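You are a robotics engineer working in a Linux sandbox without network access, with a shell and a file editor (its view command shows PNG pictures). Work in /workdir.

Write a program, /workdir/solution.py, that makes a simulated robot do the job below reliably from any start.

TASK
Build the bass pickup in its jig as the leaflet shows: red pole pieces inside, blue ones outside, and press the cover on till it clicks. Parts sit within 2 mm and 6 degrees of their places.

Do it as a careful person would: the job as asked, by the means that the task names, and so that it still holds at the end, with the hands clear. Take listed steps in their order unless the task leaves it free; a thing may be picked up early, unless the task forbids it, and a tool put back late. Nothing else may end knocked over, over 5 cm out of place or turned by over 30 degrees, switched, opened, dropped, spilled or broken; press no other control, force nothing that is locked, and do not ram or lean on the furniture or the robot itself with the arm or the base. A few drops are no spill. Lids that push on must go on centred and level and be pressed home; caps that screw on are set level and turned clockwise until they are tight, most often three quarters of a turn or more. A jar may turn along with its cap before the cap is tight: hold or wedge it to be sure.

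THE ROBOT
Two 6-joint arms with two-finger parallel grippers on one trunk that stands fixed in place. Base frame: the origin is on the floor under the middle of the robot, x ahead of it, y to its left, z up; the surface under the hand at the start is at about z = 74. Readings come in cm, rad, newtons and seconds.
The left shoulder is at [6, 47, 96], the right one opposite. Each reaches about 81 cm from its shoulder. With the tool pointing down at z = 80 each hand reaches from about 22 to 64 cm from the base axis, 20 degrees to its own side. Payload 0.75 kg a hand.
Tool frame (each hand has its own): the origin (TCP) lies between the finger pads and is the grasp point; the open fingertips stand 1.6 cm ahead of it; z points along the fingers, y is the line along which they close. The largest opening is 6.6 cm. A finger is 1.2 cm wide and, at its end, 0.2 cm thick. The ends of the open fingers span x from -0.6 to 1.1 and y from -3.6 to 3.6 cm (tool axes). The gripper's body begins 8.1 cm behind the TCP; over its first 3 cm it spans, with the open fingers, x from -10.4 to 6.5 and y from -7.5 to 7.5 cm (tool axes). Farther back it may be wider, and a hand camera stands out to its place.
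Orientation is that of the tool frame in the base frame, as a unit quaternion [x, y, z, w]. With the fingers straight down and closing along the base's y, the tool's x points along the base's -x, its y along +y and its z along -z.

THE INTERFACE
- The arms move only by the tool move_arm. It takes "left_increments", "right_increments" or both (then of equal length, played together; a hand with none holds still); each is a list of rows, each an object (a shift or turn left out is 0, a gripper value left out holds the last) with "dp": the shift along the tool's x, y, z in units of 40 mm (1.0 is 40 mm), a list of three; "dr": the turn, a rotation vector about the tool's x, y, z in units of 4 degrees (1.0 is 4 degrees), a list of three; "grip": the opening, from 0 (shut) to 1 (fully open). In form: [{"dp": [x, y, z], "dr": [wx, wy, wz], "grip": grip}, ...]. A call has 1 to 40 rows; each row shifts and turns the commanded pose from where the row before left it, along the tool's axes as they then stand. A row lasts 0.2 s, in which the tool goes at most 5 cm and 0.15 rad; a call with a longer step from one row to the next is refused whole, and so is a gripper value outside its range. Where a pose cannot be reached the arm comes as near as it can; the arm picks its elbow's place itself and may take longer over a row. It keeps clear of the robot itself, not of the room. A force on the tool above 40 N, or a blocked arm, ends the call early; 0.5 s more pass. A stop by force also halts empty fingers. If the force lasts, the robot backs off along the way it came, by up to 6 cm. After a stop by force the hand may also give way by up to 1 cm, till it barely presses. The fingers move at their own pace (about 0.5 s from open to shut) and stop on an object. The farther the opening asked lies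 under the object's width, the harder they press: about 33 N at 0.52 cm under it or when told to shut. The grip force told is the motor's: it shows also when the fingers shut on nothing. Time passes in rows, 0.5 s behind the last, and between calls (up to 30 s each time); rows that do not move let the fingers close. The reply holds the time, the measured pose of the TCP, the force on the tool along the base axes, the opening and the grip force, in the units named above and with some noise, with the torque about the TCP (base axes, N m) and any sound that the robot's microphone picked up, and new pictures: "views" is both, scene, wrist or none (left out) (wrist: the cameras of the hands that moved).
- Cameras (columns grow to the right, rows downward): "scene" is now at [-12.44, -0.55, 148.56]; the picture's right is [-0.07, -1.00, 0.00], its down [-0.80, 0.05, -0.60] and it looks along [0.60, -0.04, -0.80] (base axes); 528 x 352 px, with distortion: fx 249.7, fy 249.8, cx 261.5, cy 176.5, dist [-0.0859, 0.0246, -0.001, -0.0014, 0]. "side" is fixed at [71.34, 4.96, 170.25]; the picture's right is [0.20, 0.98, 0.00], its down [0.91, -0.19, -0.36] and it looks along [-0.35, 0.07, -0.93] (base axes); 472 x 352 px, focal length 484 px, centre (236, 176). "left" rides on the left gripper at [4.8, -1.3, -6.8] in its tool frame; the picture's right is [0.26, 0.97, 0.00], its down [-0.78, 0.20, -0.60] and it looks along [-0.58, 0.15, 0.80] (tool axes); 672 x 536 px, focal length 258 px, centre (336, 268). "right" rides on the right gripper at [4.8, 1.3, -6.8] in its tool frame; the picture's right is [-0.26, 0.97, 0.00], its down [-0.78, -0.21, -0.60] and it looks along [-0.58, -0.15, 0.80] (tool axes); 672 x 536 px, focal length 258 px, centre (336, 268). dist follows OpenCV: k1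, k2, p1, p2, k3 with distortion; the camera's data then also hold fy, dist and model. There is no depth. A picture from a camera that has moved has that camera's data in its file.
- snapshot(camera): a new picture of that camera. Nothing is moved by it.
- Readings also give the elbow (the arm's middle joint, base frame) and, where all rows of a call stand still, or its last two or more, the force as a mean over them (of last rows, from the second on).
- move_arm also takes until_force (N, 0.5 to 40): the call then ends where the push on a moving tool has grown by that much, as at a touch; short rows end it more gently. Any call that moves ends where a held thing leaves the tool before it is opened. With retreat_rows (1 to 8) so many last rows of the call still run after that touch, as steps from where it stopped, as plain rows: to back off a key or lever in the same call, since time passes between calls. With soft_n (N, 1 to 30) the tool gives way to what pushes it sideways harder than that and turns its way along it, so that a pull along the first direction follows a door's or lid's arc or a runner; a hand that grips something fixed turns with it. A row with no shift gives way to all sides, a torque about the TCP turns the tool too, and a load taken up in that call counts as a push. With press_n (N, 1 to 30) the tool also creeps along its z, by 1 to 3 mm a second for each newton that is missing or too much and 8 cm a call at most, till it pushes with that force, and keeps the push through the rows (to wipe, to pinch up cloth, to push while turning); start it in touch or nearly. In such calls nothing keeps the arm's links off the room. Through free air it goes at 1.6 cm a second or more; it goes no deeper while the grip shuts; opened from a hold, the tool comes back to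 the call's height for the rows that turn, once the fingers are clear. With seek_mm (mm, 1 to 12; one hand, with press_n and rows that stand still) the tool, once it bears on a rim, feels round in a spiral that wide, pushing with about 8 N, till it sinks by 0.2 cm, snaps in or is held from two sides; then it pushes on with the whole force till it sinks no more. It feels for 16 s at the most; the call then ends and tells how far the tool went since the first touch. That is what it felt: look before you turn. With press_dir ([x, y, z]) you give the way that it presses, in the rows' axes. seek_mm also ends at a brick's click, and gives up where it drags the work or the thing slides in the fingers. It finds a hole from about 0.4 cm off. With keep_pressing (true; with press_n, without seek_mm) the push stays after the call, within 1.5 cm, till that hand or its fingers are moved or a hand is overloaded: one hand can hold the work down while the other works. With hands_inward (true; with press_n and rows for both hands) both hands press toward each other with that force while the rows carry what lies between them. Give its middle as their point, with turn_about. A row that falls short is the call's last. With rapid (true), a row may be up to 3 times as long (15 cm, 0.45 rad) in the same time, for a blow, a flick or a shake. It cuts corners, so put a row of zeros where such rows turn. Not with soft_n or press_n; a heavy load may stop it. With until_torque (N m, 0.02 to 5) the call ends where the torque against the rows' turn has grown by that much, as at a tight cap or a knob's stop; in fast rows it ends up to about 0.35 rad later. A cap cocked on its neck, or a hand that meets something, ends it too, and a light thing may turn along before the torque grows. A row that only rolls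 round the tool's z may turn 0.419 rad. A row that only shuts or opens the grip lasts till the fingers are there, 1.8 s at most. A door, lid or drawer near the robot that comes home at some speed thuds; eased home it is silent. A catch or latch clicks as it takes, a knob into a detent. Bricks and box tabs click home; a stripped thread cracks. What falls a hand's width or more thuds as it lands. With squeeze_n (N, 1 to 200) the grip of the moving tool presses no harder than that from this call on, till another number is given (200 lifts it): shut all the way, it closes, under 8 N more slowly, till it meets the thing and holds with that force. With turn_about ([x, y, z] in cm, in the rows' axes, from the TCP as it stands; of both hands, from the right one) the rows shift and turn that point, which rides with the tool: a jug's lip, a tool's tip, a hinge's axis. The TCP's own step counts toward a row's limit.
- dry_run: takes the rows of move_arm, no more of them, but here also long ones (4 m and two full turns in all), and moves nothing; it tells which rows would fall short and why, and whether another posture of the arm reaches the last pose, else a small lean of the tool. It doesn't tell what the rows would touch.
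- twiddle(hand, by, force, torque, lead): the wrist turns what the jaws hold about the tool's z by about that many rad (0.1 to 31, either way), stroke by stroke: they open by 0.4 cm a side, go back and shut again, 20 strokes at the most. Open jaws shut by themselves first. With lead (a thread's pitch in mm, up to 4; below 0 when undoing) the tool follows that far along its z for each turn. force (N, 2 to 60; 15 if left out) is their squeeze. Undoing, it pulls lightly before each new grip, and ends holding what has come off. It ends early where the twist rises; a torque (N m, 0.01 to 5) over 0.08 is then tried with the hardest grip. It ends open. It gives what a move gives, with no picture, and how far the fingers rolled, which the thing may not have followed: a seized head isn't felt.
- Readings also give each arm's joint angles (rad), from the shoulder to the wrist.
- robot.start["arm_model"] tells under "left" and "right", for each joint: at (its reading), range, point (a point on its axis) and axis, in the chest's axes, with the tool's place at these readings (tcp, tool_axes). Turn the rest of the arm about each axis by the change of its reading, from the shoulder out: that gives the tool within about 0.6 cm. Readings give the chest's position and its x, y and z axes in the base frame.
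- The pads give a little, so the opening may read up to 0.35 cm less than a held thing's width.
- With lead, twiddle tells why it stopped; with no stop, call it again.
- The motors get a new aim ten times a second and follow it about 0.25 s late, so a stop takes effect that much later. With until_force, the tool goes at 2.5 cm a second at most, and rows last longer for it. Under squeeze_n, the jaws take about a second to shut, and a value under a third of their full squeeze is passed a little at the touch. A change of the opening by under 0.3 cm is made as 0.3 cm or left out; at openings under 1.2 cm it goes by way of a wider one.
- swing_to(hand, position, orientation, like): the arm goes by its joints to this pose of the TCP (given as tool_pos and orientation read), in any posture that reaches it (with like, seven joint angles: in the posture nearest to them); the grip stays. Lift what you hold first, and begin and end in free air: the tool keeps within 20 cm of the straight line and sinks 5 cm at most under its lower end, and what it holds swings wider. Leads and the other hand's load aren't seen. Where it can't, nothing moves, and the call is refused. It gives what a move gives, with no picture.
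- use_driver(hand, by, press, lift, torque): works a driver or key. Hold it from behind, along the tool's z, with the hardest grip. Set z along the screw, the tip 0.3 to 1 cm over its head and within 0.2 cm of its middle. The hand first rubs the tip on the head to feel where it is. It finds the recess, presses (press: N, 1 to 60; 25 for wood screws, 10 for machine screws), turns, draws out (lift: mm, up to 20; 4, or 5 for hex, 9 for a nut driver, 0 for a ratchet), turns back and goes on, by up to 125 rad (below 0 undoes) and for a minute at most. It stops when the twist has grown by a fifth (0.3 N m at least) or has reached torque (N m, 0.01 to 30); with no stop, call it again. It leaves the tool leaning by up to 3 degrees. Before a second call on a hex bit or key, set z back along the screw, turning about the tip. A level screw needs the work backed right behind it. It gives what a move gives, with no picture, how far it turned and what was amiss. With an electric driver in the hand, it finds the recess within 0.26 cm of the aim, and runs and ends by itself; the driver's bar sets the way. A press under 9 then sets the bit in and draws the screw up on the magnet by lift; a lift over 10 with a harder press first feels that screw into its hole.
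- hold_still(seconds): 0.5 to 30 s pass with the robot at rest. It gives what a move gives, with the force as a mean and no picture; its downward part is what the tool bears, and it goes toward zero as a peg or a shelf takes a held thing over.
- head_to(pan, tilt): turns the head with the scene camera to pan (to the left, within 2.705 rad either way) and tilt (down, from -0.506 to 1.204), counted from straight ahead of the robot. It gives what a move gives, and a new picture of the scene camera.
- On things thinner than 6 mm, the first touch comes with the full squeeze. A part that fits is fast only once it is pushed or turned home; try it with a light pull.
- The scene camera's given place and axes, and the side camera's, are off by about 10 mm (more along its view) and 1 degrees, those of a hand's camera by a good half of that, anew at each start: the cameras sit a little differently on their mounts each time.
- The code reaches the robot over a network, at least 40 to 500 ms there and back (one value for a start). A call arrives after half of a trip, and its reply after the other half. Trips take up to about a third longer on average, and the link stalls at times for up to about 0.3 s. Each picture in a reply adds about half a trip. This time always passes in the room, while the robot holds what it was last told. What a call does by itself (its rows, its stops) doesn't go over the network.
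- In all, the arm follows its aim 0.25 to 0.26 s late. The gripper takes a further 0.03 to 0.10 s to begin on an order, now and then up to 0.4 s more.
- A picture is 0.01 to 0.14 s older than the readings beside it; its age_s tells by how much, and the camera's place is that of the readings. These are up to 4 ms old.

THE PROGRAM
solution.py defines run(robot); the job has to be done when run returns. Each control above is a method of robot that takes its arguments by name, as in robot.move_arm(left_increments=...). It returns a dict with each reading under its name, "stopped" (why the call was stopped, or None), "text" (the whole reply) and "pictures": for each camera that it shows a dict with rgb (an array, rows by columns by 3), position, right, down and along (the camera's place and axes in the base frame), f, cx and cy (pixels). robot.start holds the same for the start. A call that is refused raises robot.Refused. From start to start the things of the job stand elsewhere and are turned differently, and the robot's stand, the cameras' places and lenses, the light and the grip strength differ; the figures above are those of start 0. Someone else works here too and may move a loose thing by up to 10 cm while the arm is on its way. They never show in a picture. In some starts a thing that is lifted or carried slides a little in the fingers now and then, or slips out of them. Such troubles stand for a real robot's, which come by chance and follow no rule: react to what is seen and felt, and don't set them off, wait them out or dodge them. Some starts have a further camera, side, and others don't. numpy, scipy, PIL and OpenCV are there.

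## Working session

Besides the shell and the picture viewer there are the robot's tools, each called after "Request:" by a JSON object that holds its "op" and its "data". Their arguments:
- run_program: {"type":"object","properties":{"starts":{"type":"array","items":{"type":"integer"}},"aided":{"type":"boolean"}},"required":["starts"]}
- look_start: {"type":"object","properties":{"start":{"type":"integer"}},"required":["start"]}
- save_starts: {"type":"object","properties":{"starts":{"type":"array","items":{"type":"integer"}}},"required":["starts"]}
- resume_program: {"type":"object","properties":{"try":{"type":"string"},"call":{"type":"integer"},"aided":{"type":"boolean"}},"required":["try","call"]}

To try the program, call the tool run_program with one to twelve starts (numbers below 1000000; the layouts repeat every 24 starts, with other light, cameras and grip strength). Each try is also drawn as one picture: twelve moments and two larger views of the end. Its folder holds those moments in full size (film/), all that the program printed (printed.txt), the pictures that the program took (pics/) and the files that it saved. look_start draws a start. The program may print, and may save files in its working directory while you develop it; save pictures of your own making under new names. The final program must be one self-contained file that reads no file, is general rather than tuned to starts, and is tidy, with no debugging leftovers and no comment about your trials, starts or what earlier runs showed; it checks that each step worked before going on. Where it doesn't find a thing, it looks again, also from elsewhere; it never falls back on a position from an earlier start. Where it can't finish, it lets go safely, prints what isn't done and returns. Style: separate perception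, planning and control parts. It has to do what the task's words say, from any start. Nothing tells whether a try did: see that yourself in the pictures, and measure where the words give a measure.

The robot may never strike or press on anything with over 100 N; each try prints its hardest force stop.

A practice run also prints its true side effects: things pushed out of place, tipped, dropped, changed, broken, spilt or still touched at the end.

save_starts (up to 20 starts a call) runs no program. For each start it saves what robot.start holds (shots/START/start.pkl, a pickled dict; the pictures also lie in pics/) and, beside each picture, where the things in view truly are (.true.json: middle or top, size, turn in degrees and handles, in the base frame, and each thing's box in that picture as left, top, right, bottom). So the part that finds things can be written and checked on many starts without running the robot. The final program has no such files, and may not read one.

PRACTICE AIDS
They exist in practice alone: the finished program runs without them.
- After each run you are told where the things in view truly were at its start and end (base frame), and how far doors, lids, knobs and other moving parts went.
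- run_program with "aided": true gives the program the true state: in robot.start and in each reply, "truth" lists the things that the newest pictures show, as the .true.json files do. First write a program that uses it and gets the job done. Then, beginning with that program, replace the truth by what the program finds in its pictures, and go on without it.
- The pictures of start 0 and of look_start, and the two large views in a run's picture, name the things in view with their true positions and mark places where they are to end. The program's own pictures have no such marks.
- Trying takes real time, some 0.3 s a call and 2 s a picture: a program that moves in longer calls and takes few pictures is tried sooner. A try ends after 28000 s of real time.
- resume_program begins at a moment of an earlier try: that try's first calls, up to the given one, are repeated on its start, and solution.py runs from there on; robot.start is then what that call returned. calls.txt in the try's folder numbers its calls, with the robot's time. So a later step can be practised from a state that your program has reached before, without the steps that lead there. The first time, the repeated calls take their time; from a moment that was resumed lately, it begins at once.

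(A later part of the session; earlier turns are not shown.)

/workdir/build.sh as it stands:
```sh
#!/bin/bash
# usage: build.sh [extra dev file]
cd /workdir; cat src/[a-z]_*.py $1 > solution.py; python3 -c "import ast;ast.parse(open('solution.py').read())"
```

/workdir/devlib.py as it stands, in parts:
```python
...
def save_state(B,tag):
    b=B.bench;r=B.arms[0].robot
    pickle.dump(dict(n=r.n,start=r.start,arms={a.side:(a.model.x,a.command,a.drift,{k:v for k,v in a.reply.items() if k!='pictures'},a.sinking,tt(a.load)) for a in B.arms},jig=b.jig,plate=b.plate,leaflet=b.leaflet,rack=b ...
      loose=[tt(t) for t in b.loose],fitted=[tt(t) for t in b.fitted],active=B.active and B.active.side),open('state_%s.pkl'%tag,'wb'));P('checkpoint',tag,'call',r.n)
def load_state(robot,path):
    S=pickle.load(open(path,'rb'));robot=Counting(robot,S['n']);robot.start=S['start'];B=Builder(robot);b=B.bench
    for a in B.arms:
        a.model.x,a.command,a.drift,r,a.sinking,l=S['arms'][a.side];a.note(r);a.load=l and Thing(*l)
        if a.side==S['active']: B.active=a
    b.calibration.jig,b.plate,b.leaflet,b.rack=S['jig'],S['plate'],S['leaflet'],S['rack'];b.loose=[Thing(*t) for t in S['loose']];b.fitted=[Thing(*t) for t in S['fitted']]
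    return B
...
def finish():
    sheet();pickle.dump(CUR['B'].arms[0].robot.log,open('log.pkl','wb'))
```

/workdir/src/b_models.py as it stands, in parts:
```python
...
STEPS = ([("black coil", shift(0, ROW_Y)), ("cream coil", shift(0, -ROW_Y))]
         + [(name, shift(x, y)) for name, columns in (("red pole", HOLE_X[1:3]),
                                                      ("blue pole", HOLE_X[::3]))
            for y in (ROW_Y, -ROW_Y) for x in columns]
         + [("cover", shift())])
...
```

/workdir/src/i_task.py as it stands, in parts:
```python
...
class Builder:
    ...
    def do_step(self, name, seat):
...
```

```bash
cd /workdir; cat src/e_calibration.py src/f_bench.py; cat devlib.py exp3.py
```

```text
# ======================================================================================
# Perception: where the hands truly are
# ======================================================================================


class ArmModel:
    """Turns an arm's readings into the true poses of its tool and its camera.

    x holds six joint offsets, the error of the camera's mount, and the sag of two joints.
    """
    SPREAD = np.r_[[2 * DEG] * 6, [0.5] * 3, [0.6 * DEG] * 3, [0.3 * DEG] * 2]

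    def __init__(self, start, side):
        self.chain = Chain(start, side)
        self.lens = start["pictures"][side]
        self.given_mount = inv(self.chain.at_start) @ camera_pose(self.lens)
        self.x = np.zeros(len(self.SPREAD))

    @property
    def mount(self):
        return self.given_mount @ twist(self.x[6:12])

    def offsets(self, q):
        return self.x[:6] + np.r_[0, self.x[12:] * self.chain.gravity_levers(q), 0, 0, 0]

    def tool(self, q):
        return self.chain.forward(q + self.offsets(q))

    def joints_for(self, T):
        """The readings at which the tool is truly at T."""
        q = self.chain.inverse(T)
        return q - self.offsets(q - self.x[:6])

    def camera(self, tool, opening):
        return Camera(self.lens, tool @ self.mount, [s.moved(tool) for s in finger_solids(opening)])

    def view(self, picture, opening):
        q = self.chain.inverse(camera_pose(picture) @ inv(self.given_mount))
        tool = self.tool(q)
        view = View(picture, tool @ self.mount, self.camera(tool, opening).screens)
        view.q, view.tool = q, tool
        return view


class Calibration:
    """Finds the errors of both arms and the jig's pose from pictures of the baseplate."""

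    def __init__(self):
        self.sightings, self.jig = [], None

    def add(self, model, view, fit):
        floor = np.diag([0.025] * 3 + [0.003] * 3) ** 2
        covariance = 3 * inv(fit.information + 1e-3 * np.eye(6)) + floor
        self.sightings.append((model, view.q, inv(view.T) @ fit.T,
                               np.linalg.cholesky(inv(covariance)).T))
        if self.jig is None:
            self.jig = pose(rot_z(yaw_of(fit.T)), (*fit.T[:2, 3], TABLE_Z + PLATE_TOP))
        self.solve()

    def misses(self, jig):
        return np.array([weight @ untwist(inv(model.tool(q) @ model.mount @ local) @ jig)
                         for model, q, local, weight in self.sightings])

    def agreeing(self, model):
        """How many of an arm's pictures the calibration explains."""
        return sum(sighting[0] is model and norm(miss) < 6
                   for sighting, miss in zip(self.sightings, self.misses(self.jig)))

    def solve(self):
        models = list(dict.fromkeys(sighting[0] for sighting in self.sightings))
        spread = np.r_[np.tile(ArmModel.SPREAD, len(models)), 5, 5, 0.3]

        def jig_at(z):
            x = z * spread
            for model, part in zip(models, np.split(x[:-3], len(models))):
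                model.x = part
            return self.jig @ pose(rot_z(x[-1]), (x[-3], x[-2], 0))

        z = np.r_[np.concatenate([model.x for model in models]), 0, 0, 0] / spread
        for scale in (np.inf, 30, 10, 5, 4):
            miss, J = jacobian(lambda z: self.misses(jig_at(z)).ravel(), z)
            weight = np.repeat(1 / (1 + (norm(miss.reshape(-1, 6), axis=1) / scale) ** 2), 6)
            z = z - np.linalg.solve(J.T @ (J * weight[:, None]) + np.eye(len(z)),
                                    J.T @ (weight * miss) + z)
        self.jig = jig_at(z)

# ======================================================================================
# Perception: the state of the bench
# ======================================================================================


def share_shown(view, thing, screens):
    shape = thing.shape
    points = shape.paint.corners if thing.is_pole else shape.top.points
    return view.sees(apply(thing.T, points), screens, 0.15).mean()


def measure_loose(views, thing, screens):
    """The pose of a thing that is on the table near where it is thought to be, or None."""
    T = thing.T
    if thing.is_pole:
        fit = fit_model(views, thing.shape, lambda x: shift(*x) @ T, (0.3, 0.3, 0.08),
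                        (8, 5, 3, 2, 2), screens)
        found = paint_overlap(views[-1], thing.name, fit.T, screens) > 0.6
    else:
        T = pose(rot_z(yaw_of(T)), (*T[:2, 3], TABLE_Z))
        fit = fit_free(views, thing.shape, T, (0.5, 0.5, 0.1), (0.005, 0.005, 0.1),
                       reaches=(10, 6, 4, 3, 2, 2), screens=screens)
        found = fit.support(HOLES) > 0.5
    return fit.T if found and fit.support(OUTLINE) > 0.5 else None


def measure_held(view, load):
    """The pose, in tool axes, of the part in the fingers, or None."""
    pivot, spread = TIP - (0, 0, 0.4), np.array([0.15, 0.08, 0.12, 0.008, 0.04, 0.012])
    if load.is_pole:
        view = copy.copy(view)
        view.screens = [solid.moved(view.tool) for solid in finger_solids(2.0)]
    for freedom in (1, 4):
        fits = [fit_model([view], load.shape, lambda x: view.tool @ turned_about(load.T, pivot, x),
                          spread * (freedom, 1, freedom ** 0.5, 1, freedom, 1), (8, 6, 4, 3, 2, 2),
                          x=(dx, 0, 0, 0, turn, 0))
                for dx, turn in itertools.product(*[(0,)] * 2 if freedom == 1 else
                                                  ((0, -0.4, 0.4), (0, -0.2, 0.2)))]
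        fit = max(fits, key=lambda fit: fit.support(OUTLINE, HOLES))
        if fit.support(OUTLINE, HOLES) > (0.7 if freedom == 1 else 0.5):
            return inv(view.tool) @ fit.T
    return None


class Bench:
    """What stands on the table, as far as it is known."""

    def __init__(self):
        self.calibration = Calibration()
        self.leaflet = self.rack = self.plate = None
        self.loose = []                 # in the base frame
        self.fitted = []                # in the plate's axes

    @property
    def jig(self):
        return self.calibration.jig

    def fixtures(self):
        if self.jig is None:
            return []
        leaflet = self.jig @ shift(0, 7, -PLATE_TOP) if self.leaflet is None else self.leaflet
        rack = [] if self.rack is None else [RACK.solid.moved(self.rack)]
        return [LEAFLET.solid.moved(leaflet)] + rack + [solid.moved(self.jig) for solid in JIG]

    def screens(self, but=None):
        return (self.fixtures() + [part.solid.moved(self.plate) for part in self.fitted]
                + [thing.solid for thing in self.loose if thing is not but])

    def obstacles(self, but=None):
        return [TABLE] + self.screens(but)

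    def missing(self):
        """The names of the parts whose place is not known."""
        return list((Counter(name for name, _ in STEPS)
                     - Counter(thing.name for thing in self.loose + self.fitted)).elements())

    def update(self, view, screens=()):
        """Measures the loose things anew, forgets those that are gone and adds new ones."""
        for thing in list(self.loose):
            distance, others = norm(thing.middle - view.eye), self.screens(thing) + list(screens)
            if distance < min(1.3 * thing.seen_from + 8, 32) and share_shown(view, thing, others) > 0.9:
                T = measure_loose([view], thing, others)
                if T is None:
                    self.loose.remove(thing)
                elif distance < thing.seen_from + 3:
                    thing.T, thing.seen_from = T, distance
        known = self.screens() + list(screens)
        spotted = list(spot_poles(view, known))
        if any(isinstance(SHAPES[name], Slab) for name in self.missing()):
            spotted += [thing for thing in spot_slabs(view, known) if thing.name in self.missing()]
        for thing in spotted:
            apart = all(norm(thing.middle - other.middle) > 1.0 for other in self.loose)
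            if apart and share_shown(view, thing, known) > 0.6:
                thing.T = measure_loose([view], thing, known)
                if thing.T is not None:
                    thing.seen_from = norm(thing.middle - view.eye)
                    self.loose.append(thing)

    def measure_plate(self, view, screens=()):
        """Finds the baseplate, which has some play in the jig; tells whether that worked."""
        fit = fit_free([view], Assembly(self.fitted), self.jig, (0.12, 0.12, 0.025),
                       (0.003, 0.003, 0.012), screens=screens)
        found = fit.matched.sum() > 25 and fit.support() > 0.5
        if found:
            self.plate = fit.T
        return found

    def measure_seat(self, view, seat, screens):
        """Where a seat is; a pole's hole is found from the coil that it is in."""
        T = self.plate @ seat
        for coil in self.fitted:
            if coil.shape is COIL and coil.solid.distance(seat[:3, 3] + 0.5 * UP) < -0.5:
                others = [part.solid.moved(self.plate) for part in self.fitted if part is not coil]
                fit = fit_free([view], COIL, self.plate @ coil.T, (0.03, 0.03, 0.005),
                               (0.002, 0.002, 0.008), reaches=(3, 2, 2), screens=screens + others)
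                T = fit.T @ inv(coil.T) @ seat
        return pose(rot_z(yaw_of(T)), T[:3, 3])

    def measure_fitted(self, view, part):
        """The pose, in the plate's axes, of a part that should be on its seat, or None."""
        others = [other.solid.moved(self.plate) for other in self.fitted
                  if other is not part and (part.is_pole or other.is_pole)]
        fits = [fit_free([view], part.shape, self.plate @ part.T, (0.06, 0.06, 0.5),
                         (0.01, 0.01, 0.01) if part.is_pole else (0.1, 0.1, 0.05), screens=others,
                         x=(0, 0, height, 0, 0, 0)) for height in (0, 0.5, 1.0)]
        fit = max(fits, key=lambda fit: fit.support(OUTLINE, HOLES))
        return inv(self.plate) @ fit.T if fit.support(OUTLINE, HOLES) > 0.5 else None

import pickle,json,glob,os,time,traceback
np.set_printoptions(precision=2,suppress=True,linewidth=220,floatmode='fixed')
_out=open('dev.txt','w')
def P(*a): print(*a,file=_out,flush=True)
class Counting:
    def __init__(s,robot,n=0): s.r=robot;s.n=n;s.start=robot.start;s.Refused=robot.Refused;s.log=[]
    def __getattr__(s,k):
        f=getattr(s.r,k)
        def g(**kw):
            s.n+=1;r=f(**kw)
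            s.log.append((s.n,k,kw,{a:b for a,b in r.items() if a not in('pictures',)}))
            if r.get('stopped'): P('  STOP',s.n,r['stopped'])
            for l in r.get('text','').split('\n'):
                if any(w in l for w in('sound','click','thud','heard')): P('  SOUND',s.n,l)
            return r
        return g
def bgr(p): return np.ascontiguousarray(np.clip(p['rgb'] if isinstance(p,dict) else p.rgb,0,255).astype(np.uint8)[...,::-1])
def gam(i,g=0.55): return (255*(i/255.)**g).astype(np.uint8)
def overlay(v,items,size=240,pad=12,g=.7,text='',screens=()):
    U=[]
    for sh,T in items:
        e=sh.edges(apply(inv(T),v.eye));P_=apply(T,e.points);U.append((v.project(P_),v.sees(P_,screens)))
    u=np.clip(U[0][0],0,v.size);c=(u.min(0)+u.max(0))/2;s=size/(np.ptp(u,axis=0).max()+2*pad)
    A=np.array([[s,0,size/2-s*c[0]],[0,s,size/2-s*c[1]]]);im=gam(cv2.warpAffine(bgr(v),A,(size,size),flags=cv2.INTER_CUBIC),g)
    for k,(u,ok) in enumerate(U):
        for p in (u[ok]-c)*s+size/2: cv2.circle(im,(int(p[0]*16),int(p[1]*16)),11,[(0,255,0),(255,255,0),(255,0,255)][min(k,2)],-1,cv2.LINE_AA,4)
    cv2.putText(im,text,(3,14),0,.45,(0,255,255));return im
SHEET=[]
def sheet(name='sheet.png',cols=8):
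    if SHEET:
        n=-len(SHEET)%cols;L=SHEET+[SHEET[0]*0]*n
        cv2.imwrite(name,np.vstack([np.hstack(L[i:i+cols]) for i in range(0,len(L),cols)]))
def rel(T,S):
    if T is None: return 'None'
    e=untwist(inv(S)@T);return '[%.1f %.1f %.1f|%.1f %.1f %.1f]'%(*e[:3]*10,*e[3:]/DEG)
def tt(t): return t and (t.name,t.T,t.seen_from,t.moves)
def save_state(B,tag):
    b=B.bench;r=B.arms[0].robot
    pickle.dump(dict(n=r.n,start=r.start,arms={a.side:(a.model.x,a.command,a.drift,{k:v for k,v in a.reply.items() if k!='pictures'},a.sinking,tt(a.load)) for a in B.arms},jig=b.jig,plate=b.plate,leaflet=b.leaflet,rack=b.rack,
      loose=[tt(t) for t in b.loose],fitted=[tt(t) for t in b.fitted],active=B.active and B.active.side),open('state_%s.pkl'%tag,'wb'));P('checkpoint',tag,'call',r.n)
def load_state(robot,path):
    S=pickle.load(open(path,'rb'));robot=Counting(robot,S['n']);robot.start=S['start'];B=Builder(robot);b=B.bench
    for a in B.arms:
        a.model.x,a.command,a.drift,r,a.sinking,l=S['arms'][a.side];a.note(r);a.load=l and Thing(*l)
        if a.side==S['active']: B.active=a
    b.calibration.jig,b.plate,b.leaflet,b.rack=S['jig'],S['plate'],S['leaflet'],S['rack'];b.loose=[Thing(*t) for t in S['loose']];b.fitted=[Thing(*t) for t in S['fitted']]
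    return B
def hook(owner,name):
    def deco(w):
        if isinstance(owner,dict):
            f=owner[name];owner[name]=lambda *a,**k:w(f,*a,**k)
        else:
            f=getattr(owner,name);setattr(owner,name,lambda *a,**k:w(f,*a,**k))
    return deco
G=globals();CUR={}
def N(): return CUR['B'].arms[0].robot.n
def show_map(b): return ' '.join('%s(%.1f,%.1f%s)'%(t.name[:3]+t.name[-4],*t.T[:2,3],',L' if t.is_lying else '') for t in b.loose)
@hook(Builder,'__init__')
def _(f,B,robot): CUR['B']=B;f(B,robot if isinstance(robot,Counting) else Counting(robot))
@hook(Builder,'calibrate')
def _(f,B,a):
    r=f(B,a);c=B.bench.calibration;P('cal',a.side,len(r),a.model.x[:6]/DEG,c.jig[:3,3],'%.1f'%(yaw_of(c.jig)/DEG),norm(c.misses(c.jig),axis=1).round().astype(int)[-len(r):]);return r
@hook(Builder,'search')
def _(f,B,*a,**k):
    m=B.bench.missing();n=N();f(B,*a,**k)
    if m: b=B.bench;P('search',len(m),'calls',n,N(),'missing',b.missing(),show_map(b),'leaflet',b.leaflet is not None and b.leaflet[:2,3],'rack',b.rack is not None and b.rack[:2,3])
@hook(Builder,'do_step')
def _(f,B,name,seat): save_state(B,str(len(B.bench.fitted)));return f(B,name,seat)
@hook(G,'plan_step')
def _(f,b,models,name,seat):
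    t=time.time();c=f(b,models,name,seat)
    if c is None: P('PLAN none',name,show_map(b));return c
    ch=c.grasp.model.chain;P('PLAN',N(),name,c.source[:2,3],'seat' if c.to_seat else c.target[:2,3],'L' if ch.shoulder[1]>0 else 'R','lean %.0f off %.1f cost %.1f span %.1f %.1f (%.1fs)'%(np.arcsin(c.grasp.tool[0,2])/DEG,tip_of(c.grasp.tool)[0],c.cost,ch.span(c.source@c.grasp.tool),ch.span(c.target@c.grasp.tool),time.time()-t));return c
@hook(G,'measure_held')
def _(f,v,load):
    h=f(v,load);P('  held',N(),rel(h,load.T));CUR['held']=(load.shape,v.tool@(load.T if h is None else h))
    if h is None: SHEET.append(overlay(v,[CUR['held']],text='%d NOT held'%N(),pad=30))
    return h
@hook(Bench,'measure_plate')
def _(f,b,v,screens=()):
    r=f(b,v,screens);P('  plate',r,rel(b.plate,b.jig))
    if screens: SHEET.append(overlay(v,[(Assembly(b.fitted),b.plate)],text='%d seat'%N(),screens=screens));SHEET.append(overlay(v,[CUR['held']],text='%d held'%N()))
    return r
@hook(Bench,'measure_fitted')
def _(f,b,v,part):
    T=f(b,v,part);P('  fitted',N(),part.name,rel(T,part.T));SHEET.append(overlay(v,[(part.shape,b.plate@(part.T if T is None else T))],text='%d fitted'%N(),pad=25));return T
@hook(Arm,'lower')
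def _(f,a,held,goal,*k,**kw):
    r=unit((goal[:3,3]-a.chain.shoulder)*(1,1,0));A=np.array([r,np.cross(UP,r),UP]);o=[];n=N();send=a.send;rows=[]
    def pos(): return '%.1f,%.1f,%.1f'%tuple(A@(a.tool@held-goal)[:3,3]*10)
    def s(rows,**kw): send(rows,**kw);o.append(('p' if not any(rows[0]['dr']) else 'n')+pos())
    o.append(pos());a.send=s
    try: return f(a,held,goal,*k,**kw)
    finally: del a.send;P('  lower',n,k,len(o),' '.join(o if len(k)>1 else o[-3:]))
@hook(Arm,'grip')
def _(f,a,o,**k): f(a,o,**k);o==0 and P('  grip',N(),a.opening)
def finish():
    sheet();pickle.dump(CUR['B'].arms[0].robot.log,open('log.pkl','wb'))
def run(robot):
    B=Builder(robot)
    try:
        B.survey()
        for name,seat in STEPS: B.do_step(name,seat)
        save_state(B,'end')
    finally: finish()
```

```bash
cd /workdir; cat src/g_planning.py
```

```text
# ======================================================================================
# Planning
# ======================================================================================

LONGEST_SPAN = 59.2
TRAVEL_HEIGHT = TABLE_Z + 7.0       # of the fingertips
HOVER = 2.5                         # above a grasp
TABLE = Solid.box((-50, 150), (-150, 150), (0, TABLE_Z))

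# How far the fingers' lowest corner reaches below the top of a part that they hold.
GRIP_DEPTH = {"black coil": 0.65, "cream coil": 0.48, "cover": 1.0, "red pole": 0.8, "blue pole": 0.8}
GRASP_PLAY, RELEASE_PLAY = 1.6, 0.55        # the opening beyond a part's width


def raised(T, height):
    return shift(z=height) @ T


def tip_of(tool):
    return apply(tool, TIP)


@functools.lru_cache(64)
def hand_shape(opening):
    """The hand's bodies, and points on their edges."""
    fingers = finger_solids(opening)
    points = [s.outline(0.3 if s.corners[:, 2].max() > 0 else 1.0) for s in fingers + HAND_BODY]
    return fingers + HAND_BODY, np.unique(np.vstack(points).round(3), axis=0)


def clearance(tool, opening, obstacles, load=None):
    """The least distance of the hand, and of the points that it carries, from the obstacles."""
    solids, points = hand_shape(round(opening, 1))
    points = apply(tool, points if load is None else np.vstack([points, load]))
    least = 10.0
    for obstacle in obstacles:
        if obstacle.distance(tool[:3, 3]) < 24:
            least = min(least, obstacle.distance(points).min())
        if least < 0:
            break
        if obstacle.distance(tool[:3, 3]) < 12 and obstacle is not TABLE:
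            corners = apply(inv(tool), obstacle.corners)
            least = min(least, *(solid.distance(corners).min() for solid in solids))
    return least


def strain(model, tool):
    """How awkward a pose is for an arm; infinite where it is out of reach."""
    span, q = model.chain.span(tool), model.joints_for(tool)
    room = np.minimum(q - model.chain.low, model.chain.high - q).min()
    if span > LONGEST_SPAN or room < 0.1 or q[4] < 0.22:
        return np.inf
    return (max(span - 56.5, 0) / 2) ** 2 + (max(0.55 - q[4], 0) / 0.2) ** 2 + max(0.3 - room, 0) * 5


def lifted(tool):
    return raised(tool, max(TRAVEL_HEIGHT - tip_of(tool)[2], 0))


def joint_path(stations, step):
    """Joint angles from station to station, no joint turning by more than step at a time."""
    return [a + (b - a) * t for a, b in zip(stations, stations[1:])
            for t in np.linspace(0, 1, int(abs(b - a).max() / step) + 2)[1:]]


def plan_route(model, start, goal, opening, obstacles, load=None):
    """Stations in joint angles from one pose to another, clear of the obstacles, or None."""
    first, last = model.joints_for(lifted(start)), model.joints_for(lifted(goal))
    margin = min(2.0, *(clearance(model.tool(q), opening, obstacles, load) - 0.2
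                        for q in (first, last)))
    halfway = model.tool((first + last) / 2)
    inward = unit((model.chain.shoulder - halfway[:3, 3]) * (1, 1, 0))
    for up, back in ((0, 0), (3, 0), (5, 5), (9, 10), (14, 15), (20, 20)):
        via = (first + last) / 2
        via[:3] = model.joints_for(shift(*(up * UP + back * inward)) @ halfway)[:3]
        stations = [first, via, last] if up else [first, last]
        if all(clearance(model.tool(q), opening, obstacles, load) > margin
               for q in joint_path(stations, 0.07)):
            return stations
    return None


def aimed_at(model, point, heading, lean, distance):
    """The tool pose from which the camera has the point clear of the fingers."""
    spot = apply(model.mount, unit(np.array([0, -0.55, 1.0])) * distance)
    return pose(hand_axes(heading, lean), point) @ shift(*-spot)


def bearing(model, point):
    x, y, _ = point - model.chain.shoulder
    return np.arctan2(y, x)


def plate_view(model, jig, taken, obstacles, margin):
    """The view of the baseplate in the posture that is most unlike those taken so far."""
    rim, options = apply(jig, PLATE.top.points), []
    for turn, lean, distance in itertools.product(range(-165, 180, 30), (-40, -25, 5, 20, 35),
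                                                  (15, 18, 22, 28)):
        tool = aimed_at(model, jig[:3, 3], bearing(model, jig[:3, 3]) + turn * DEG, lean * DEG,
                        distance)
        if strain(model, tool) < 3:
            q = model.joints_for(tool)
            novelty = min([norm((q - other) * (3, 2, 2, 1, 2, 0.5)) for other in taken], default=0)
            options.append((0.06 * distance - novelty, tool))
    for _, tool in sorted(options, key=lambda option: option[0]):
        if (clearance(tool, FULL_OPENING, obstacles) > margin
                and model.camera(tool, FULL_OPENING).sees(rim, margin=margin / 10).mean() > 0.9):
            return tool
    return None


def table_cells():
    cells = np.array([(x, y, TABLE_Z + 1) for x in np.arange(*WORK_AREA[:, 0], 3.0)
                      for y in np.arange(*WORK_AREA[:, 1], 3.0)])
    return cells[on_table(cells, -2)]


def well_seen(camera, points, screens):
    sight = camera.eye - points
    return (camera.sees(points, screens, 0.8) & (norm(sight, axis=1) < 34)
            & (unit(sight)[:, 2] > 0.55))


def search_view(model, cells, weights, obstacles):
    """The worth and the tool pose of the view that shows most of the weighted cells."""
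    options = []
    for cell in cells[np.random.default_rng(int(weights.sum() * 99)).choice(
            len(cells), 14, p=weights / weights.sum())]:
        for turn, lean in itertools.product(range(-150, 151, 60), (-40, -25, 5, 20)):
            tool = aimed_at(model, cell, bearing(model, cell) + turn * DEG, lean * DEG, 24)
            if strain(model, tool) < 3 and tip_of(tool)[2] > TRAVEL_HEIGHT + 2:
                seen = well_seen(model.camera(tool, FULL_OPENING), cells, obstacles[1:2])
                options.append((weights[seen].sum(), tool))
    for worth, tool in sorted(options, key=lambda option: -option[0]):
        if clearance(tool, FULL_OPENING, obstacles) > 3:
            return worth, tool
    return 0, None


def seat_view(model, load, seat, bench):
    """The tool pose above a seat from which the held part hides least of the work."""
    above = raised(seat, entry_height(load.name) + 2.4) @ inv(load.T)
    across = unit(above[:3, 1] * (1, 1, 0))
    assembly, options = Assembly(bench.fitted), []
    for a, b in itertools.product((0, -2.5, 2.5, -5, 5), (0, -2.5, 2.5)):
        tool = shift(*(a * across + b * np.cross(UP, across))) @ above
        if strain(model, tool) < 5 and clearance(tool, load.shape.width, bench.obstacles(),
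                                                 load.solid.corners) > 1.0:
            camera = model.camera(tool, load.shape.width)
            points = apply(bench.plate, assembly.edges(apply(inv(bench.plate), camera.eye)).points)
            shown = camera.sees(points, [load.solid.moved(tool)], 0.2).sum()
            options.append((min(shown, 110) - 6 * np.hypot(a, b), tool))
    return max(options, key=lambda option: option[0], default=(0, above))[1]


def entry_height(name):
    """How high above its seat a part meets what it has to slip into or over."""
    return PIN_HEIGHT if SHAPES[name] is COIL else COIL.height


def release_height(name):
    """How high above its seat a part is when the fingers have come down to the coils' tops."""
    if name in ("black coil", "cover"):
        return 0.1
    return GRIP_DEPTH[name] - SHAPES[name].height + COIL.height + 0.2


@dataclass
class Grasp:
    """A way to hold a part: the tool's pose in the part's axes."""
    model: ArmModel
    tool: np.ndarray
    cost: float


def grasps_of(thing, models):
    """All grasps with the fingers on the part's two sides."""
    shape = thing.shape
    leans, offsets = range(6, 49, 3), (0,) if thing.is_pole else (0, -1, 1, -2, 2, -2.8, 2.8)
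    if thing.is_lying:
        leans = (42, 45, 48, 51, 60, 75, 90)
    for model, degrees, side, offset in itertools.product(models, leans, (-1, 1), offsets):
        lean = side * degrees * DEG
        bite = GRIP_DEPTH[thing.name] - TIP_HALF_WIDTH * abs(np.sin(lean))
        if thing.is_lying:
            bite, offset = 0.6, side * (0.3 - TIP_HALF_WIDTH * np.cos(lean))
        tool = pose(hand_axes(0, lean), (offset, 0, shape.height - bite)) @ shift(*-TIP)
        yield Grasp(model, tool, (degrees / 28) ** 2 + (offset / 1.6) ** 2 + (side > 0) * 1.5)


def equivalents(T, shape):
    """The poses in which a part looks the same."""
    turns = 24 if isinstance(shape, Rod) and tilt_of(T) < 45 * DEG else 2
    return [T @ pose(rot_z(2 * np.pi * k / turns)) for k in range(turns)]


class Site:
    """A place where a part is taken or left, and the hand's room there."""

    def __init__(self, T, shape, obstacles, play):
        self.T, self.poses = T, equivalents(T, shape)
        self.obstacles, self.opening = obstacles, min(shape.width + play, FULL_OPENING)
        self.checked = {}

    def options(self, grasp):
        costs = [(strain(grasp.model, T @ grasp.tool), k) for k, T in enumerate(self.poses)]
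        return sorted(option for option in costs if option[0] < np.inf)

    def best(self, grasp):
        """The cost and the part's pose of the best approach; crowded ones cost more."""
        if id(grasp) not in self.checked:
            best = np.inf, None
            for cost, k in self.options(grasp):
                tool = self.poses[k] @ grasp.tool
                if cost < best[0] and strain(grasp.model, lifted(tool)) < np.inf:
                    room = min(clearance(raised(tool, h), self.opening, self.obstacles)
                               for h in (0, 0.7, 1.5, HOVER, 5))
                    cost += 12 * max(0.45 - room, 0) if room > 0.03 else np.inf
                    if cost < best[0]:
                        best = cost, self.poses[k]
            self.checked[id(grasp)] = best
        return self.checked[id(grasp)]


@dataclass
class Carry:
    """One pick and place: the grasp, and the part's poses before and after."""
    grasp: Grasp
    source: np.ndarray
    target: np.ndarray
    cost: float
    thing: Thing = None
    to_seat: bool = False


def plan_carry(grasps, source, target):
    """The easiest carry from one site to another, or None."""
    bounds = []
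    for grasp in grasps:
        there = target.options(grasp)
        here = source.options(grasp) if there else []
        if here:
            bounds.append((grasp.cost + there[0][0] + here[0][0], grasp))
    best = None
    for bound, grasp in sorted(bounds, key=lambda item: item[0]):
        if best and bound >= best.cost:
            break
        leaving, after = target.best(grasp)
        taking, before = source.best(grasp) if leaving < np.inf else (np.inf, None)
        cost = grasp.cost + taking + leaving
        if cost < (best.cost if best else np.inf):
            best = Carry(grasp, before, after, cost)
    return best


def pick_site(bench, thing, T=None):
    return Site(thing.T if T is None else T, thing.shape, bench.obstacles(thing), GRASP_PLAY)


def free_places(bench, thing):
    """Poses on open table that both hands reach, the roomiest first."""
    spots = np.array([(x, y, TABLE_Z) for x in range(32, 47, 2) for y in range(-12, 13, 3)])
    room = np.min([solid.distance(spots + 0.4 * UP) for solid in bench.screens(thing)], axis=0)
    worth = np.minimum(room - thing.shape.length / 2, 5) - 0.08 * norm(spots[:, :2] - (38, 0), axis=1)
    for k in np.argsort(-worth)[:12:2]:
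        for yaw in (0,) if thing.is_pole else (90, 60, 120, 30, 150, 0):
            T = pose(rot_z(yaw * DEG), spots[k])
            outline = apply(T, thing.shape.solid.outline(0.5) if not thing.is_pole else [(0, 0, 0.5)])
            if min(solid.distance(outline).min() for solid in bench.screens(thing)) > 1.5:
                yield T


def plan_step(bench, models, name, seat):
    """The next carry for a step: to the seat, or to a place from where that is easier."""
    things = [thing for thing in bench.loose if thing.name == name]
    target = Site(raised(bench.plate @ seat, release_height(name)), SHAPES[name],
                  bench.obstacles(), RELEASE_PLAY)
    final = [grasp for grasp in grasps_of(Thing(name, seat), models) if grasp.tool[0, 2] < 0]
    direct = []
    for thing in things:
        carry = not thing.is_lying and plan_carry(final, pick_site(bench, thing), target)
        if carry:
            carry.thing, carry.to_seat = thing, True
            direct.append(carry)
    best = min(direct, key=lambda carry: carry.cost, default=None)
    if best and (best.cost < 8 or best.thing.moves):
        return best
    for thing in sorted(things, key=lambda thing: thing.moves):
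        grasps, source = list(grasps_of(thing, models)), pick_site(bench, thing)
        relays = []
        for T in free_places(bench, thing):
            place = pick_site(bench, thing, T)
            first = plan_carry(grasps, source, place)
            second = first and plan_carry(final, place, target)
            if second:
                first.thing = thing
                relays.append((second.cost + 0.5 * first.cost, first))
            if len(relays) >= (1 if thing.is_pole else 5):
                break
        cost, carry = min(relays, key=lambda relay: relay[0], default=(np.inf, None))
        if carry and (best is None or cost < best.cost):
            return carry
    return best
```

```bash
cd /workdir; cat src/h_control.py src/i_task.py
```

```text
# ======================================================================================
# Control
# ======================================================================================


class Trouble(Exception):
    """A step did not work out."""


class Arm:
    """Moves one arm so that its tool truly gets where it is sent.

    A joint rests while its command lies within a band round its reading. The command is
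    therefore put at the band's edge, on the side to which the joint is to turn.
    """

    def __init__(self, robot, side):
        self.robot, self.side = robot, side
        self.model = ArmModel(robot.start, side)
        self.chain = self.model.chain
        self.command = self.chain.at_start
        self.drift = np.zeros(6)        # of the bands' middles from where they are expected
        self.sinking = 0.0              # the shoulder's lead when it was last seen going down
        self.load = None                # the part in the fingers, in tool axes
        self.note(robot.start)

    def note(self, reply):
        self.reply = reply
        turn = Rotation.from_quat(reply[self.side + "_orientation"]).as_matrix()
        self.q = self.chain.inverse(pose(turn, reply[self.side + "_tool_pos"]))
        self.opening = reply[self.side + "_gripper_width"]

    @property
    def tool(self):
        return self.model.tool(self.q)

    def band(self, q):
        """The middle and half the width of each joint's band."""
        lever = self.chain.gravity_levers(q)[0]
        return (np.array([0, 16 - 30 * lever, 2, 0, -2, 0]) / 1000,
                np.array([3, 6 + 11 * abs(lever), 6, 2, 3, 2]) / 1000)

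    def row_to(self, T):
        step, self.command = untwist(inv(self.command) @ T), T
        return {"dp": (step[:3] / 4).tolist(), "dr": (step[3:] / (4 * DEG)).round(6).tolist()}

    def rows_to(self, aim):
        """Rows that take the command to these joint angles."""
        start = self.chain.inverse(self.command)
        way = norm((self.chain.forward(aim) - self.command)[:3, 3])
        count = int(max(way / 3.5, abs(aim - start).sum() / 0.14)) + 1
        return [self.row_to(self.chain.forward(q)) for q in np.linspace(start, aim, count + 1)[1:]]

    def send(self, rows, **options):
        for first in range(0, len(rows), 40):
            self.note(self.robot.move_arm(**{self.side + "_increments": rows[first:first + 40]},
                                          **options))
            if self.reply["stopped"]:
                self.command = self.chain.forward(self.q)
                raise Trouble(f"the {self.side} arm was stopped: {self.reply['stopped']}")

    def follow(self, path, opening=None, **options):
        """Runs through a list of joint readings, taking up each joint's slack first."""
        rows, here, sense = [], self.q, np.zeros(6)

        def aim(q):
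            middle, half = self.band(q)
            return q + middle + half * sense

        for q in path:
            last, sense = sense, np.where(abs(q - here) > 0.002, np.sign(q - here), sense)
            if sense[1] != last[1]:
                rows += self.rows_to(aim(here))
            rows += self.rows_to(aim(q))
            here = q
        if opening is not None:
            rows[0]["grip"] = float(np.clip(opening / FULL_OPENING, 0, 1))
        self.drift = np.zeros(6)
        self.send(rows + [{"dp": [0, 0, 0]}], **options)

    def straight(self, start, goal, step):
        """Joint readings along a straight line."""
        count = int(norm((goal - start)[:3, 3]) / step) + 1
        middle = tip_of(start)
        change = np.r_[tip_of(goal) - middle, untwist(goal @ inv(start))[3:]]
        return [self.model.joints_for(turned_about(start, middle, change * t))
                for t in np.linspace(0, 1, count + 1)[1:]]

    def slide(self, goal, step=0.4):
        self.follow(self.straight(self.tool, goal, step))

    def approach(self, goal):
        """Comes down to the goal from straight above, so that the shoulder ends up sinking."""
        above = raised(goal, 1.5)
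        self.follow(self.straight(self.tool, above, 0.6) + self.straight(above, goal, 0.3))
        self.sinking = (self.chain.inverse(self.command) - self.q)[1]

    def travel(self, goal, obstacles, opening=None):
        """Goes up, across and down to the goal."""
        widest, load = max(self.opening, opening or 0), self.load and self.load.solid.corners
        stations = plan_route(self.model, self.tool, goal, widest, obstacles, load)
        if stations is None:
            raise Trouble(f"no free way for the {self.side} hand")
        self.follow(self.straight(self.tool, lifted(self.tool), 1.0) + joint_path(stations, 0.05)
                    + self.straight(lifted(goal), goal, 0.6), opening)

    def push(self, way, step=0.15, **options):
        """Shifts the command without turning it."""
        count = int(norm(way) / step) + 1
        self.send([self.row_to(shift(*np.divide(way, count)) @ self.command) for _ in range(count)],
                  **options)

    def nudge(self, held, goal, down):
        """One small step that keeps a pose, given in tool axes, plumb over the goal.

        The shoulder, which has the widest band, only ever lowers the hand. Of the other
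        joints, those are turned that gain most for the slack that they must take up.
        """
        scale = np.array([0.025, 0.025, 0.15, 0.012, 0.012, 0.006])

        def error(q):
            T = self.model.tool(q) @ held
            return np.r_[(T - goal)[:3, 3], untwist(T @ inv(goal))[3:]] / scale

        aim = self.chain.inverse(self.command)
        middle, half = self.band(self.q)
        half, lead = 0.7 * half, aim - self.q - middle
        self.drift = np.clip(self.drift, lead - half, lead + half)
        miss, J = jacobian(error, self.q)
        sink = -down / (J[2, 1] * scale[2])
        miss = (0.8 * miss + J[:, 1] * sink) * (1, 1, 0, 1, 1, 1)
        options = []
        for moving in itertools.product((0, 1), [0], *[(0, 1)] * 4):
            K = J * moving
            turn = -np.linalg.solve(K.T @ K + np.eye(6) / 0.02 ** 2, K.T @ miss)
            slack = np.sign(turn) * half - lead + self.drift
            cost = norm(miss + K @ turn) ** 2 + norm(turn / 0.02) ** 2 + 0.5 * sum(moving)
            options.append((cost + norm(slack * moving / 0.012) ** 2, turn + slack))
        step = min(options, key=lambda option: option[0])[1]
        step[1] = self.q[1] + self.sinking + sink - aim[1]
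        self.send(self.rows_to(aim + step))

    def lower(self, held, goal, stop, entry=None, rubs=16):
        """Brings a pose, given in tool axes, down the plumb line till it is stop above the goal.

        Where it is held up at the entry or below, it is rubbed lightly round the line.
        Gives the height that it got to.
        """
        heights, rub = [], 0
        for _ in range(30 + rubs):
            miss = (self.tool @ held - goal)[:3, 3]
            heights.append(miss[2])
            above = miss[2] - (stop if entry is None else entry)
            stalled = len(heights) > 3 and heights[-4] - miss[2] < 0.1
            if miss[2] < stop + 0.05 or rub >= rubs:
                break
            if above < 0.25 and (stalled or rub and above > -0.25):
                rub += 1
                reach, angle = 0.03 * np.sqrt(rub) * (entry is not None), 2.4 * rub
                self.nudge(held, shift(reach * np.cos(angle), reach * np.sin(angle)) @ goal,
                           0.25 + 0.01 * rub)
            elif above < -0.25 or above < 0.5 and norm(miss[:2]) < (0.1 if entry is None else 0.05):
                self.push(-np.clip(miss[2] - stop, 0.08, 0.14) * UP)
            else:
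                self.nudge(held, goal, np.clip(0.22 * above, 0.08, 0.4) + 0.15 * stalled)
        return heights[-1]

    def grip(self, opening, **options):
        self.send([{"grip": float(np.clip(opening / FULL_OPENING, 0, 1))}], **options)

    def look(self):
        picture = self.robot.snapshot(camera=self.side)["pictures"][self.side]
        view = self.model.view(picture, self.opening + (PAD_GIVE if self.load else 0))
        self.q = view.q
        return view

# ======================================================================================
# The job
# ======================================================================================


class Builder:
    """Works through the leaflet's steps with one hand at a time."""

    def __init__(self, robot):
        self.arms = [Arm(robot, side) for side in ("left", "right")]
        self.bench = Bench()
        self.active = None

    def park(self, arm):
        side = np.sign(arm.chain.shoulder[1])
        arm.travel(pose(hand_axes(-0.3 * side, 0), (30, 42 * side, TABLE_Z + 26)),
                   self.bench.obstacles())

    def use(self, arm):
        if self.active not in (None, arm):
            self.park(self.active)
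        self.active = arm

    def calibrate(self, arm):
        """Looks at the bare baseplate in many postures; gives the pictures."""
        bench, taken, views = self.bench, [], []
        self.use(arm)
        for count in range(16):
            if bench.jig is None:
                point = np.array([54.0, 5.0 + (0, 12, -12, 24)[count % 4], TABLE_Z])
                tool = aimed_at(arm.model, point, bearing(arm.model, point) + 0.3, 25 * DEG,
                                30 + count // 4 * 2)
            else:
                tool = plate_view(arm.model, bench.jig, taken, bench.obstacles(),
                                  6 if bench.calibration.agreeing(arm.model) < 3 else 3)
            if tool is None:
                break
            arm.travel(tool, bench.obstacles(), FULL_OPENING)
            view = arm.look()
            taken.append(view.q)
            views.append(view)
            fit = find_plate(view, bench.jig)
            if fit is not None:
                bench.calibration.add(arm.model, view, fit)
                if bench.calibration.agreeing(arm.model) >= 9:
                    break
        if bench.jig is None or bench.calibration.agreeing(arm.model) < 5:
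            raise Trouble(f"the {arm.side} camera did not find the baseplate")
        return views

    def survey(self):
        """Calibrates both arms and finds the fixtures and the parts."""
        bench = self.bench
        self.park(self.arms[1])
        views = [(arm.model, view) for arm in self.arms for view in self.calibrate(arm)]
        views = [model.view(view.picture, FULL_OPENING) for model, view in views]
        bench.plate = bench.jig
        bench.leaflet = find_leaflet(views, bench.jig)
        bench.rack = find_rack(views, bench.fixtures())
        self.search()

    def search(self, near=None):
        """Looks over the table, first round a given point, till all parts are found."""
        bench, cells = self.bench, table_cells()
        weights = np.min([solid.distance(cells) for solid in bench.fixtures()], axis=0) > 0
        weights = weights * (1.0 if near is None else 0.05 + (norm(cells - near, axis=1) < 13))
        for _ in range(16):
            if not bench.missing():
                return
            options = [(*search_view(arm.model, cells, weights, bench.obstacles()), arm)
                       for arm in self.arms]
            _, tool, arm = max(options, key=lambda o: o[0] * (1.6 if o[2] is self.active else 1))
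            if tool is not None:
                self.use(arm)
                arm.travel(tool, bench.obstacles(), FULL_OPENING)
                view = arm.look()
                bench.update(view)
                weights[well_seen(view, cells, bench.screens())] *= 0.12

    def take(self, arm, carry):
        """Picks a thing up, after making sure that it is still there."""
        bench, thing, grasp = self.bench, carry.thing, carry.grasp.tool
        thing.T, width = carry.source, thing.shape.width
        arm.travel(lifted(thing.T @ grasp), bench.obstacles(), width + GRASP_PLAY)
        views = []
        for stage in range(2):
            if stage:
                arm.approach(raised(thing.T @ grasp, HOVER))
            views.append(arm.look())
            T = measure_loose(views, thing, bench.screens(thing))
            if T is None:
                bench.loose.remove(thing)
                raise Trouble(f"the {thing.name} is not where it was")
            thing.T, thing.seen_from = T, 0.0
        arm.lower(inv(grasp), thing.T, 0.0, rubs=3)
        arm.grip(0)
        held = inv(grasp)
        held[::2, 3] = (inv(arm.tool) @ thing.T)[::2, 3]
        bench.loose.remove(thing)
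        if not width - PAD_GIVE - 0.1 < arm.opening < width + 0.15:
            arm.grip(width + GRASP_PLAY)
            raise Trouble(f"the fingers did not close on the {thing.name}")
        arm.load = Thing(thing.name, held, moves=thing.moves)
        arm.slide(lifted(arm.tool))

    def check_load(self, arm):
        """Measures the part in the fingers; gives the picture."""
        view = arm.look()
        held = measure_held(view, arm.load)
        if held is None:
            raise Trouble(f"the {arm.load.name} is not seen in the fingers")
        arm.load.T = held
        return view

    def let_go(self, arm, play):
        load, arm.load = arm.load, None
        arm.grip(load.shape.width + play)
        arm.slide(lifted(arm.tool))

    def set_down(self, arm, T):
        """Stands the held part on the table."""
        load = arm.load
        arm.travel(raised(T, 3) @ inv(load.T), self.bench.obstacles())
        self.check_load(arm)
        arm.approach(raised(T, 1.2) @ inv(load.T))
        arm.lower(load.T, T, -0.15, rubs=1)
        load.moves += 1
        self.bench.loose.append(load.moved(arm.tool))
        self.let_go(arm, GRASP_PLAY)

    def insert(self, arm, seat):
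        """Lowers the held part into its seat, given in the plate's axes, and lets go."""
        bench, load, entry = self.bench, arm.load, entry_height(arm.load.name)
        for attempt in range(5):
            tool = seat_view(arm.model, load, bench.plate @ seat, bench)
            if attempt:
                arm.slide(raised(arm.tool, 2.4))
                arm.slide(tool)
            else:
                arm.travel(tool, bench.obstacles())
            view = self.check_load(arm)
            screens = [load.solid.moved(view.tool)]
            bench.measure_plate(view, screens)
            goal = bench.measure_seat(view, seat, screens)
            stop = next((h for h in np.arange(0.1, entry - 0.25, 0.05) if clearance(
                raised(goal, h) @ inv(load.T), load.shape.width + RELEASE_PLAY,
                bench.obstacles()) > 0.04), None)
            if stop is None or strain(arm.model, goal @ inv(load.T)) == np.inf:
                raise Trouble(f"the {load.name} sits badly in the fingers")
            arm.approach(raised(goal, entry + 1.1) @ inv(load.T))
            if arm.lower(load.T, goal, stop, entry) < stop + 0.2:
                self.let_go(arm, RELEASE_PLAY)
                return
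        raise Trouble(f"the {load.name} does not go in")

    def confirm(self, arm, part):
        """Checks that a part has come to rest on its seat."""
        arm.grip(FULL_OPENING)
        view = arm.look()
        self.bench.fitted.append(part)
        self.bench.measure_plate(view)
        T = self.bench.measure_fitted(view, part)

    def do_step(self, name, seat):
        bench = self.bench
        for _ in range(8):
            self.search()
            carry = plan_step(bench, [arm.model for arm in self.arms], name, seat)
            if carry is None:
                raise Trouble(f"no {name} can be reached")
            arm = next(arm for arm in self.arms if arm.model is carry.grasp.model)
            self.use(arm)
            try:
                self.take(arm, carry)
                if not carry.to_seat:
                    self.set_down(arm, carry.target)
                    continue
                self.insert(arm, pose((inv(bench.plate) @ carry.target)[:3, :3], seat[:3, 3]))
                self.confirm(arm, Thing(name, seat))
                return
            except Trouble as trouble:
                print(trouble)
                if arm.load:
                    raise
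        raise Trouble(f"the {name} could not be fitted")
```

View /workdir/runs/022_start1/sheet.png

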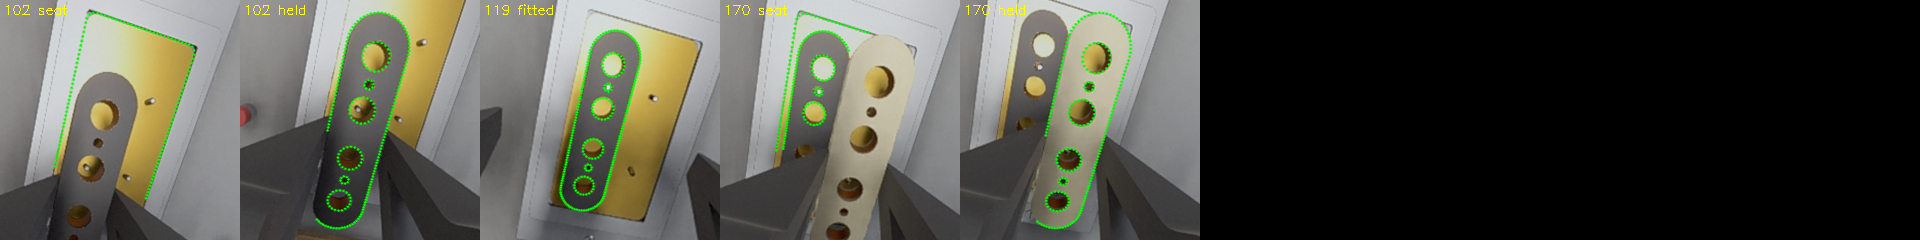

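```bash
cd /workdir; sed -i 's/"cream coil": 0.48/"cream coil": 0.42/' src/g_planning.py
sed -i 's/np.arange(0.1, entry - 0.25, 0.05)/np.arange(0.1, entry - 0.17, 0.03)/' src/i_task.py
cat > exp4.py <<'E'
def run(robot):
    B=load_state(robot,'/workdir/runs/022_start1/state_1.pkl')
    try:
        for name,seat in STEPS[len(B.bench.fitted):]: B.do_step(name,seat)
        save_state(B,'end')
    finally: finish()
E
cat devlib.py exp4.py > dev.py; ./build.sh dev.py
```

```text
(no output)
```

Request:
{"op": "resume_program", "data": {"try": "022_start1", "call": 119, "aided": true}}

```text
start 1: the program ran to its end; ended at 1304 s after 527 calls; force stops 0; side effects: none; picture: runs/023_start1/film.png
truly, at the start (base frame, cm): cream coil middle [57.0, -5.4, 74.6], turned -166.0 degrees; black coil middle [42.7, 5.3, 74.6], turned -32.0 degrees; tall red pole piece middle [46.0, 26.8, 75.0], turned 119.0 degrees; tall red pole piece middle [59.0, 13.8, 75.0], turned 132.0 degrees; tall red pole piece middle [62.4, 14.9, 75.0], turned 92.0 degrees; tall red pole piece middle [42.4, 15.2, 75.0], turned 145.0 degrees; short blue pole piece middle [29.3, 10.3, 74.9], turned -142.0 degrees; short blue pole piece middle [42.6, 42.7, 74.9], turned -43.0 degrees; short blue pole piece middle [36.0, 16.2, 74.9], turned -151.0 degrees; short blue pole piece middle [59.6, 27.6, 74.9], turned -18.0 degrees; pickup cover middle [52.4, -18.7, 74.9], turned -110.0 degrees; pickup baseplate middle [52.0, 10.0, 76.0], turned -90.0 degrees
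truly, at the end (base frame, cm): cream coil middle [51.0, 9.9, 76.3], turned -90.0 degrees; black coil middle [53.2, 9.9, 76.3], turned -90.0 degrees; tall red pole piece middle [53.2, 9.0, 76.7], turned 31.0 degrees; tall red pole piece middle [51.0, 10.9, 76.7], turned 87.0 degrees; tall red pole piece middle [51.0, 9.0, 76.7], turned 101.0 degrees; tall red pole piece middle [53.2, 10.8, 76.7], turned -110.0 degrees; short blue pole piece middle [53.2, 7.1, 76.6], turned -33.0 degrees; short blue pole piece middle [53.2, 12.8, 76.6], turned 85.0 degrees; short blue pole piece middle [51.0, 12.8, 76.6], turned -34.0 degrees; short blue pole piece middle [50.9, 7.1, 76.6], turned -35.0 degrees; pickup cover middle [52.1, 10.0, 76.7], turned -90.0 degrees; pickup baseplate middle [52.0, 9.9, 76.0], turned -90.0 degrees; pickup leaflet middle [78.3, 3.8, 87.3], turned -97.0 degrees; red scrap tray middle [46.0, -51.8, 75.4], turned -90.0 degrees; thumb nut middle [45.7, -67.2, 88.2], turned -90.0 degrees; silver-topped valve middle [45.7, -72.6, 81.1], turned -90.0 degrees
the blue pole is not where it was
```

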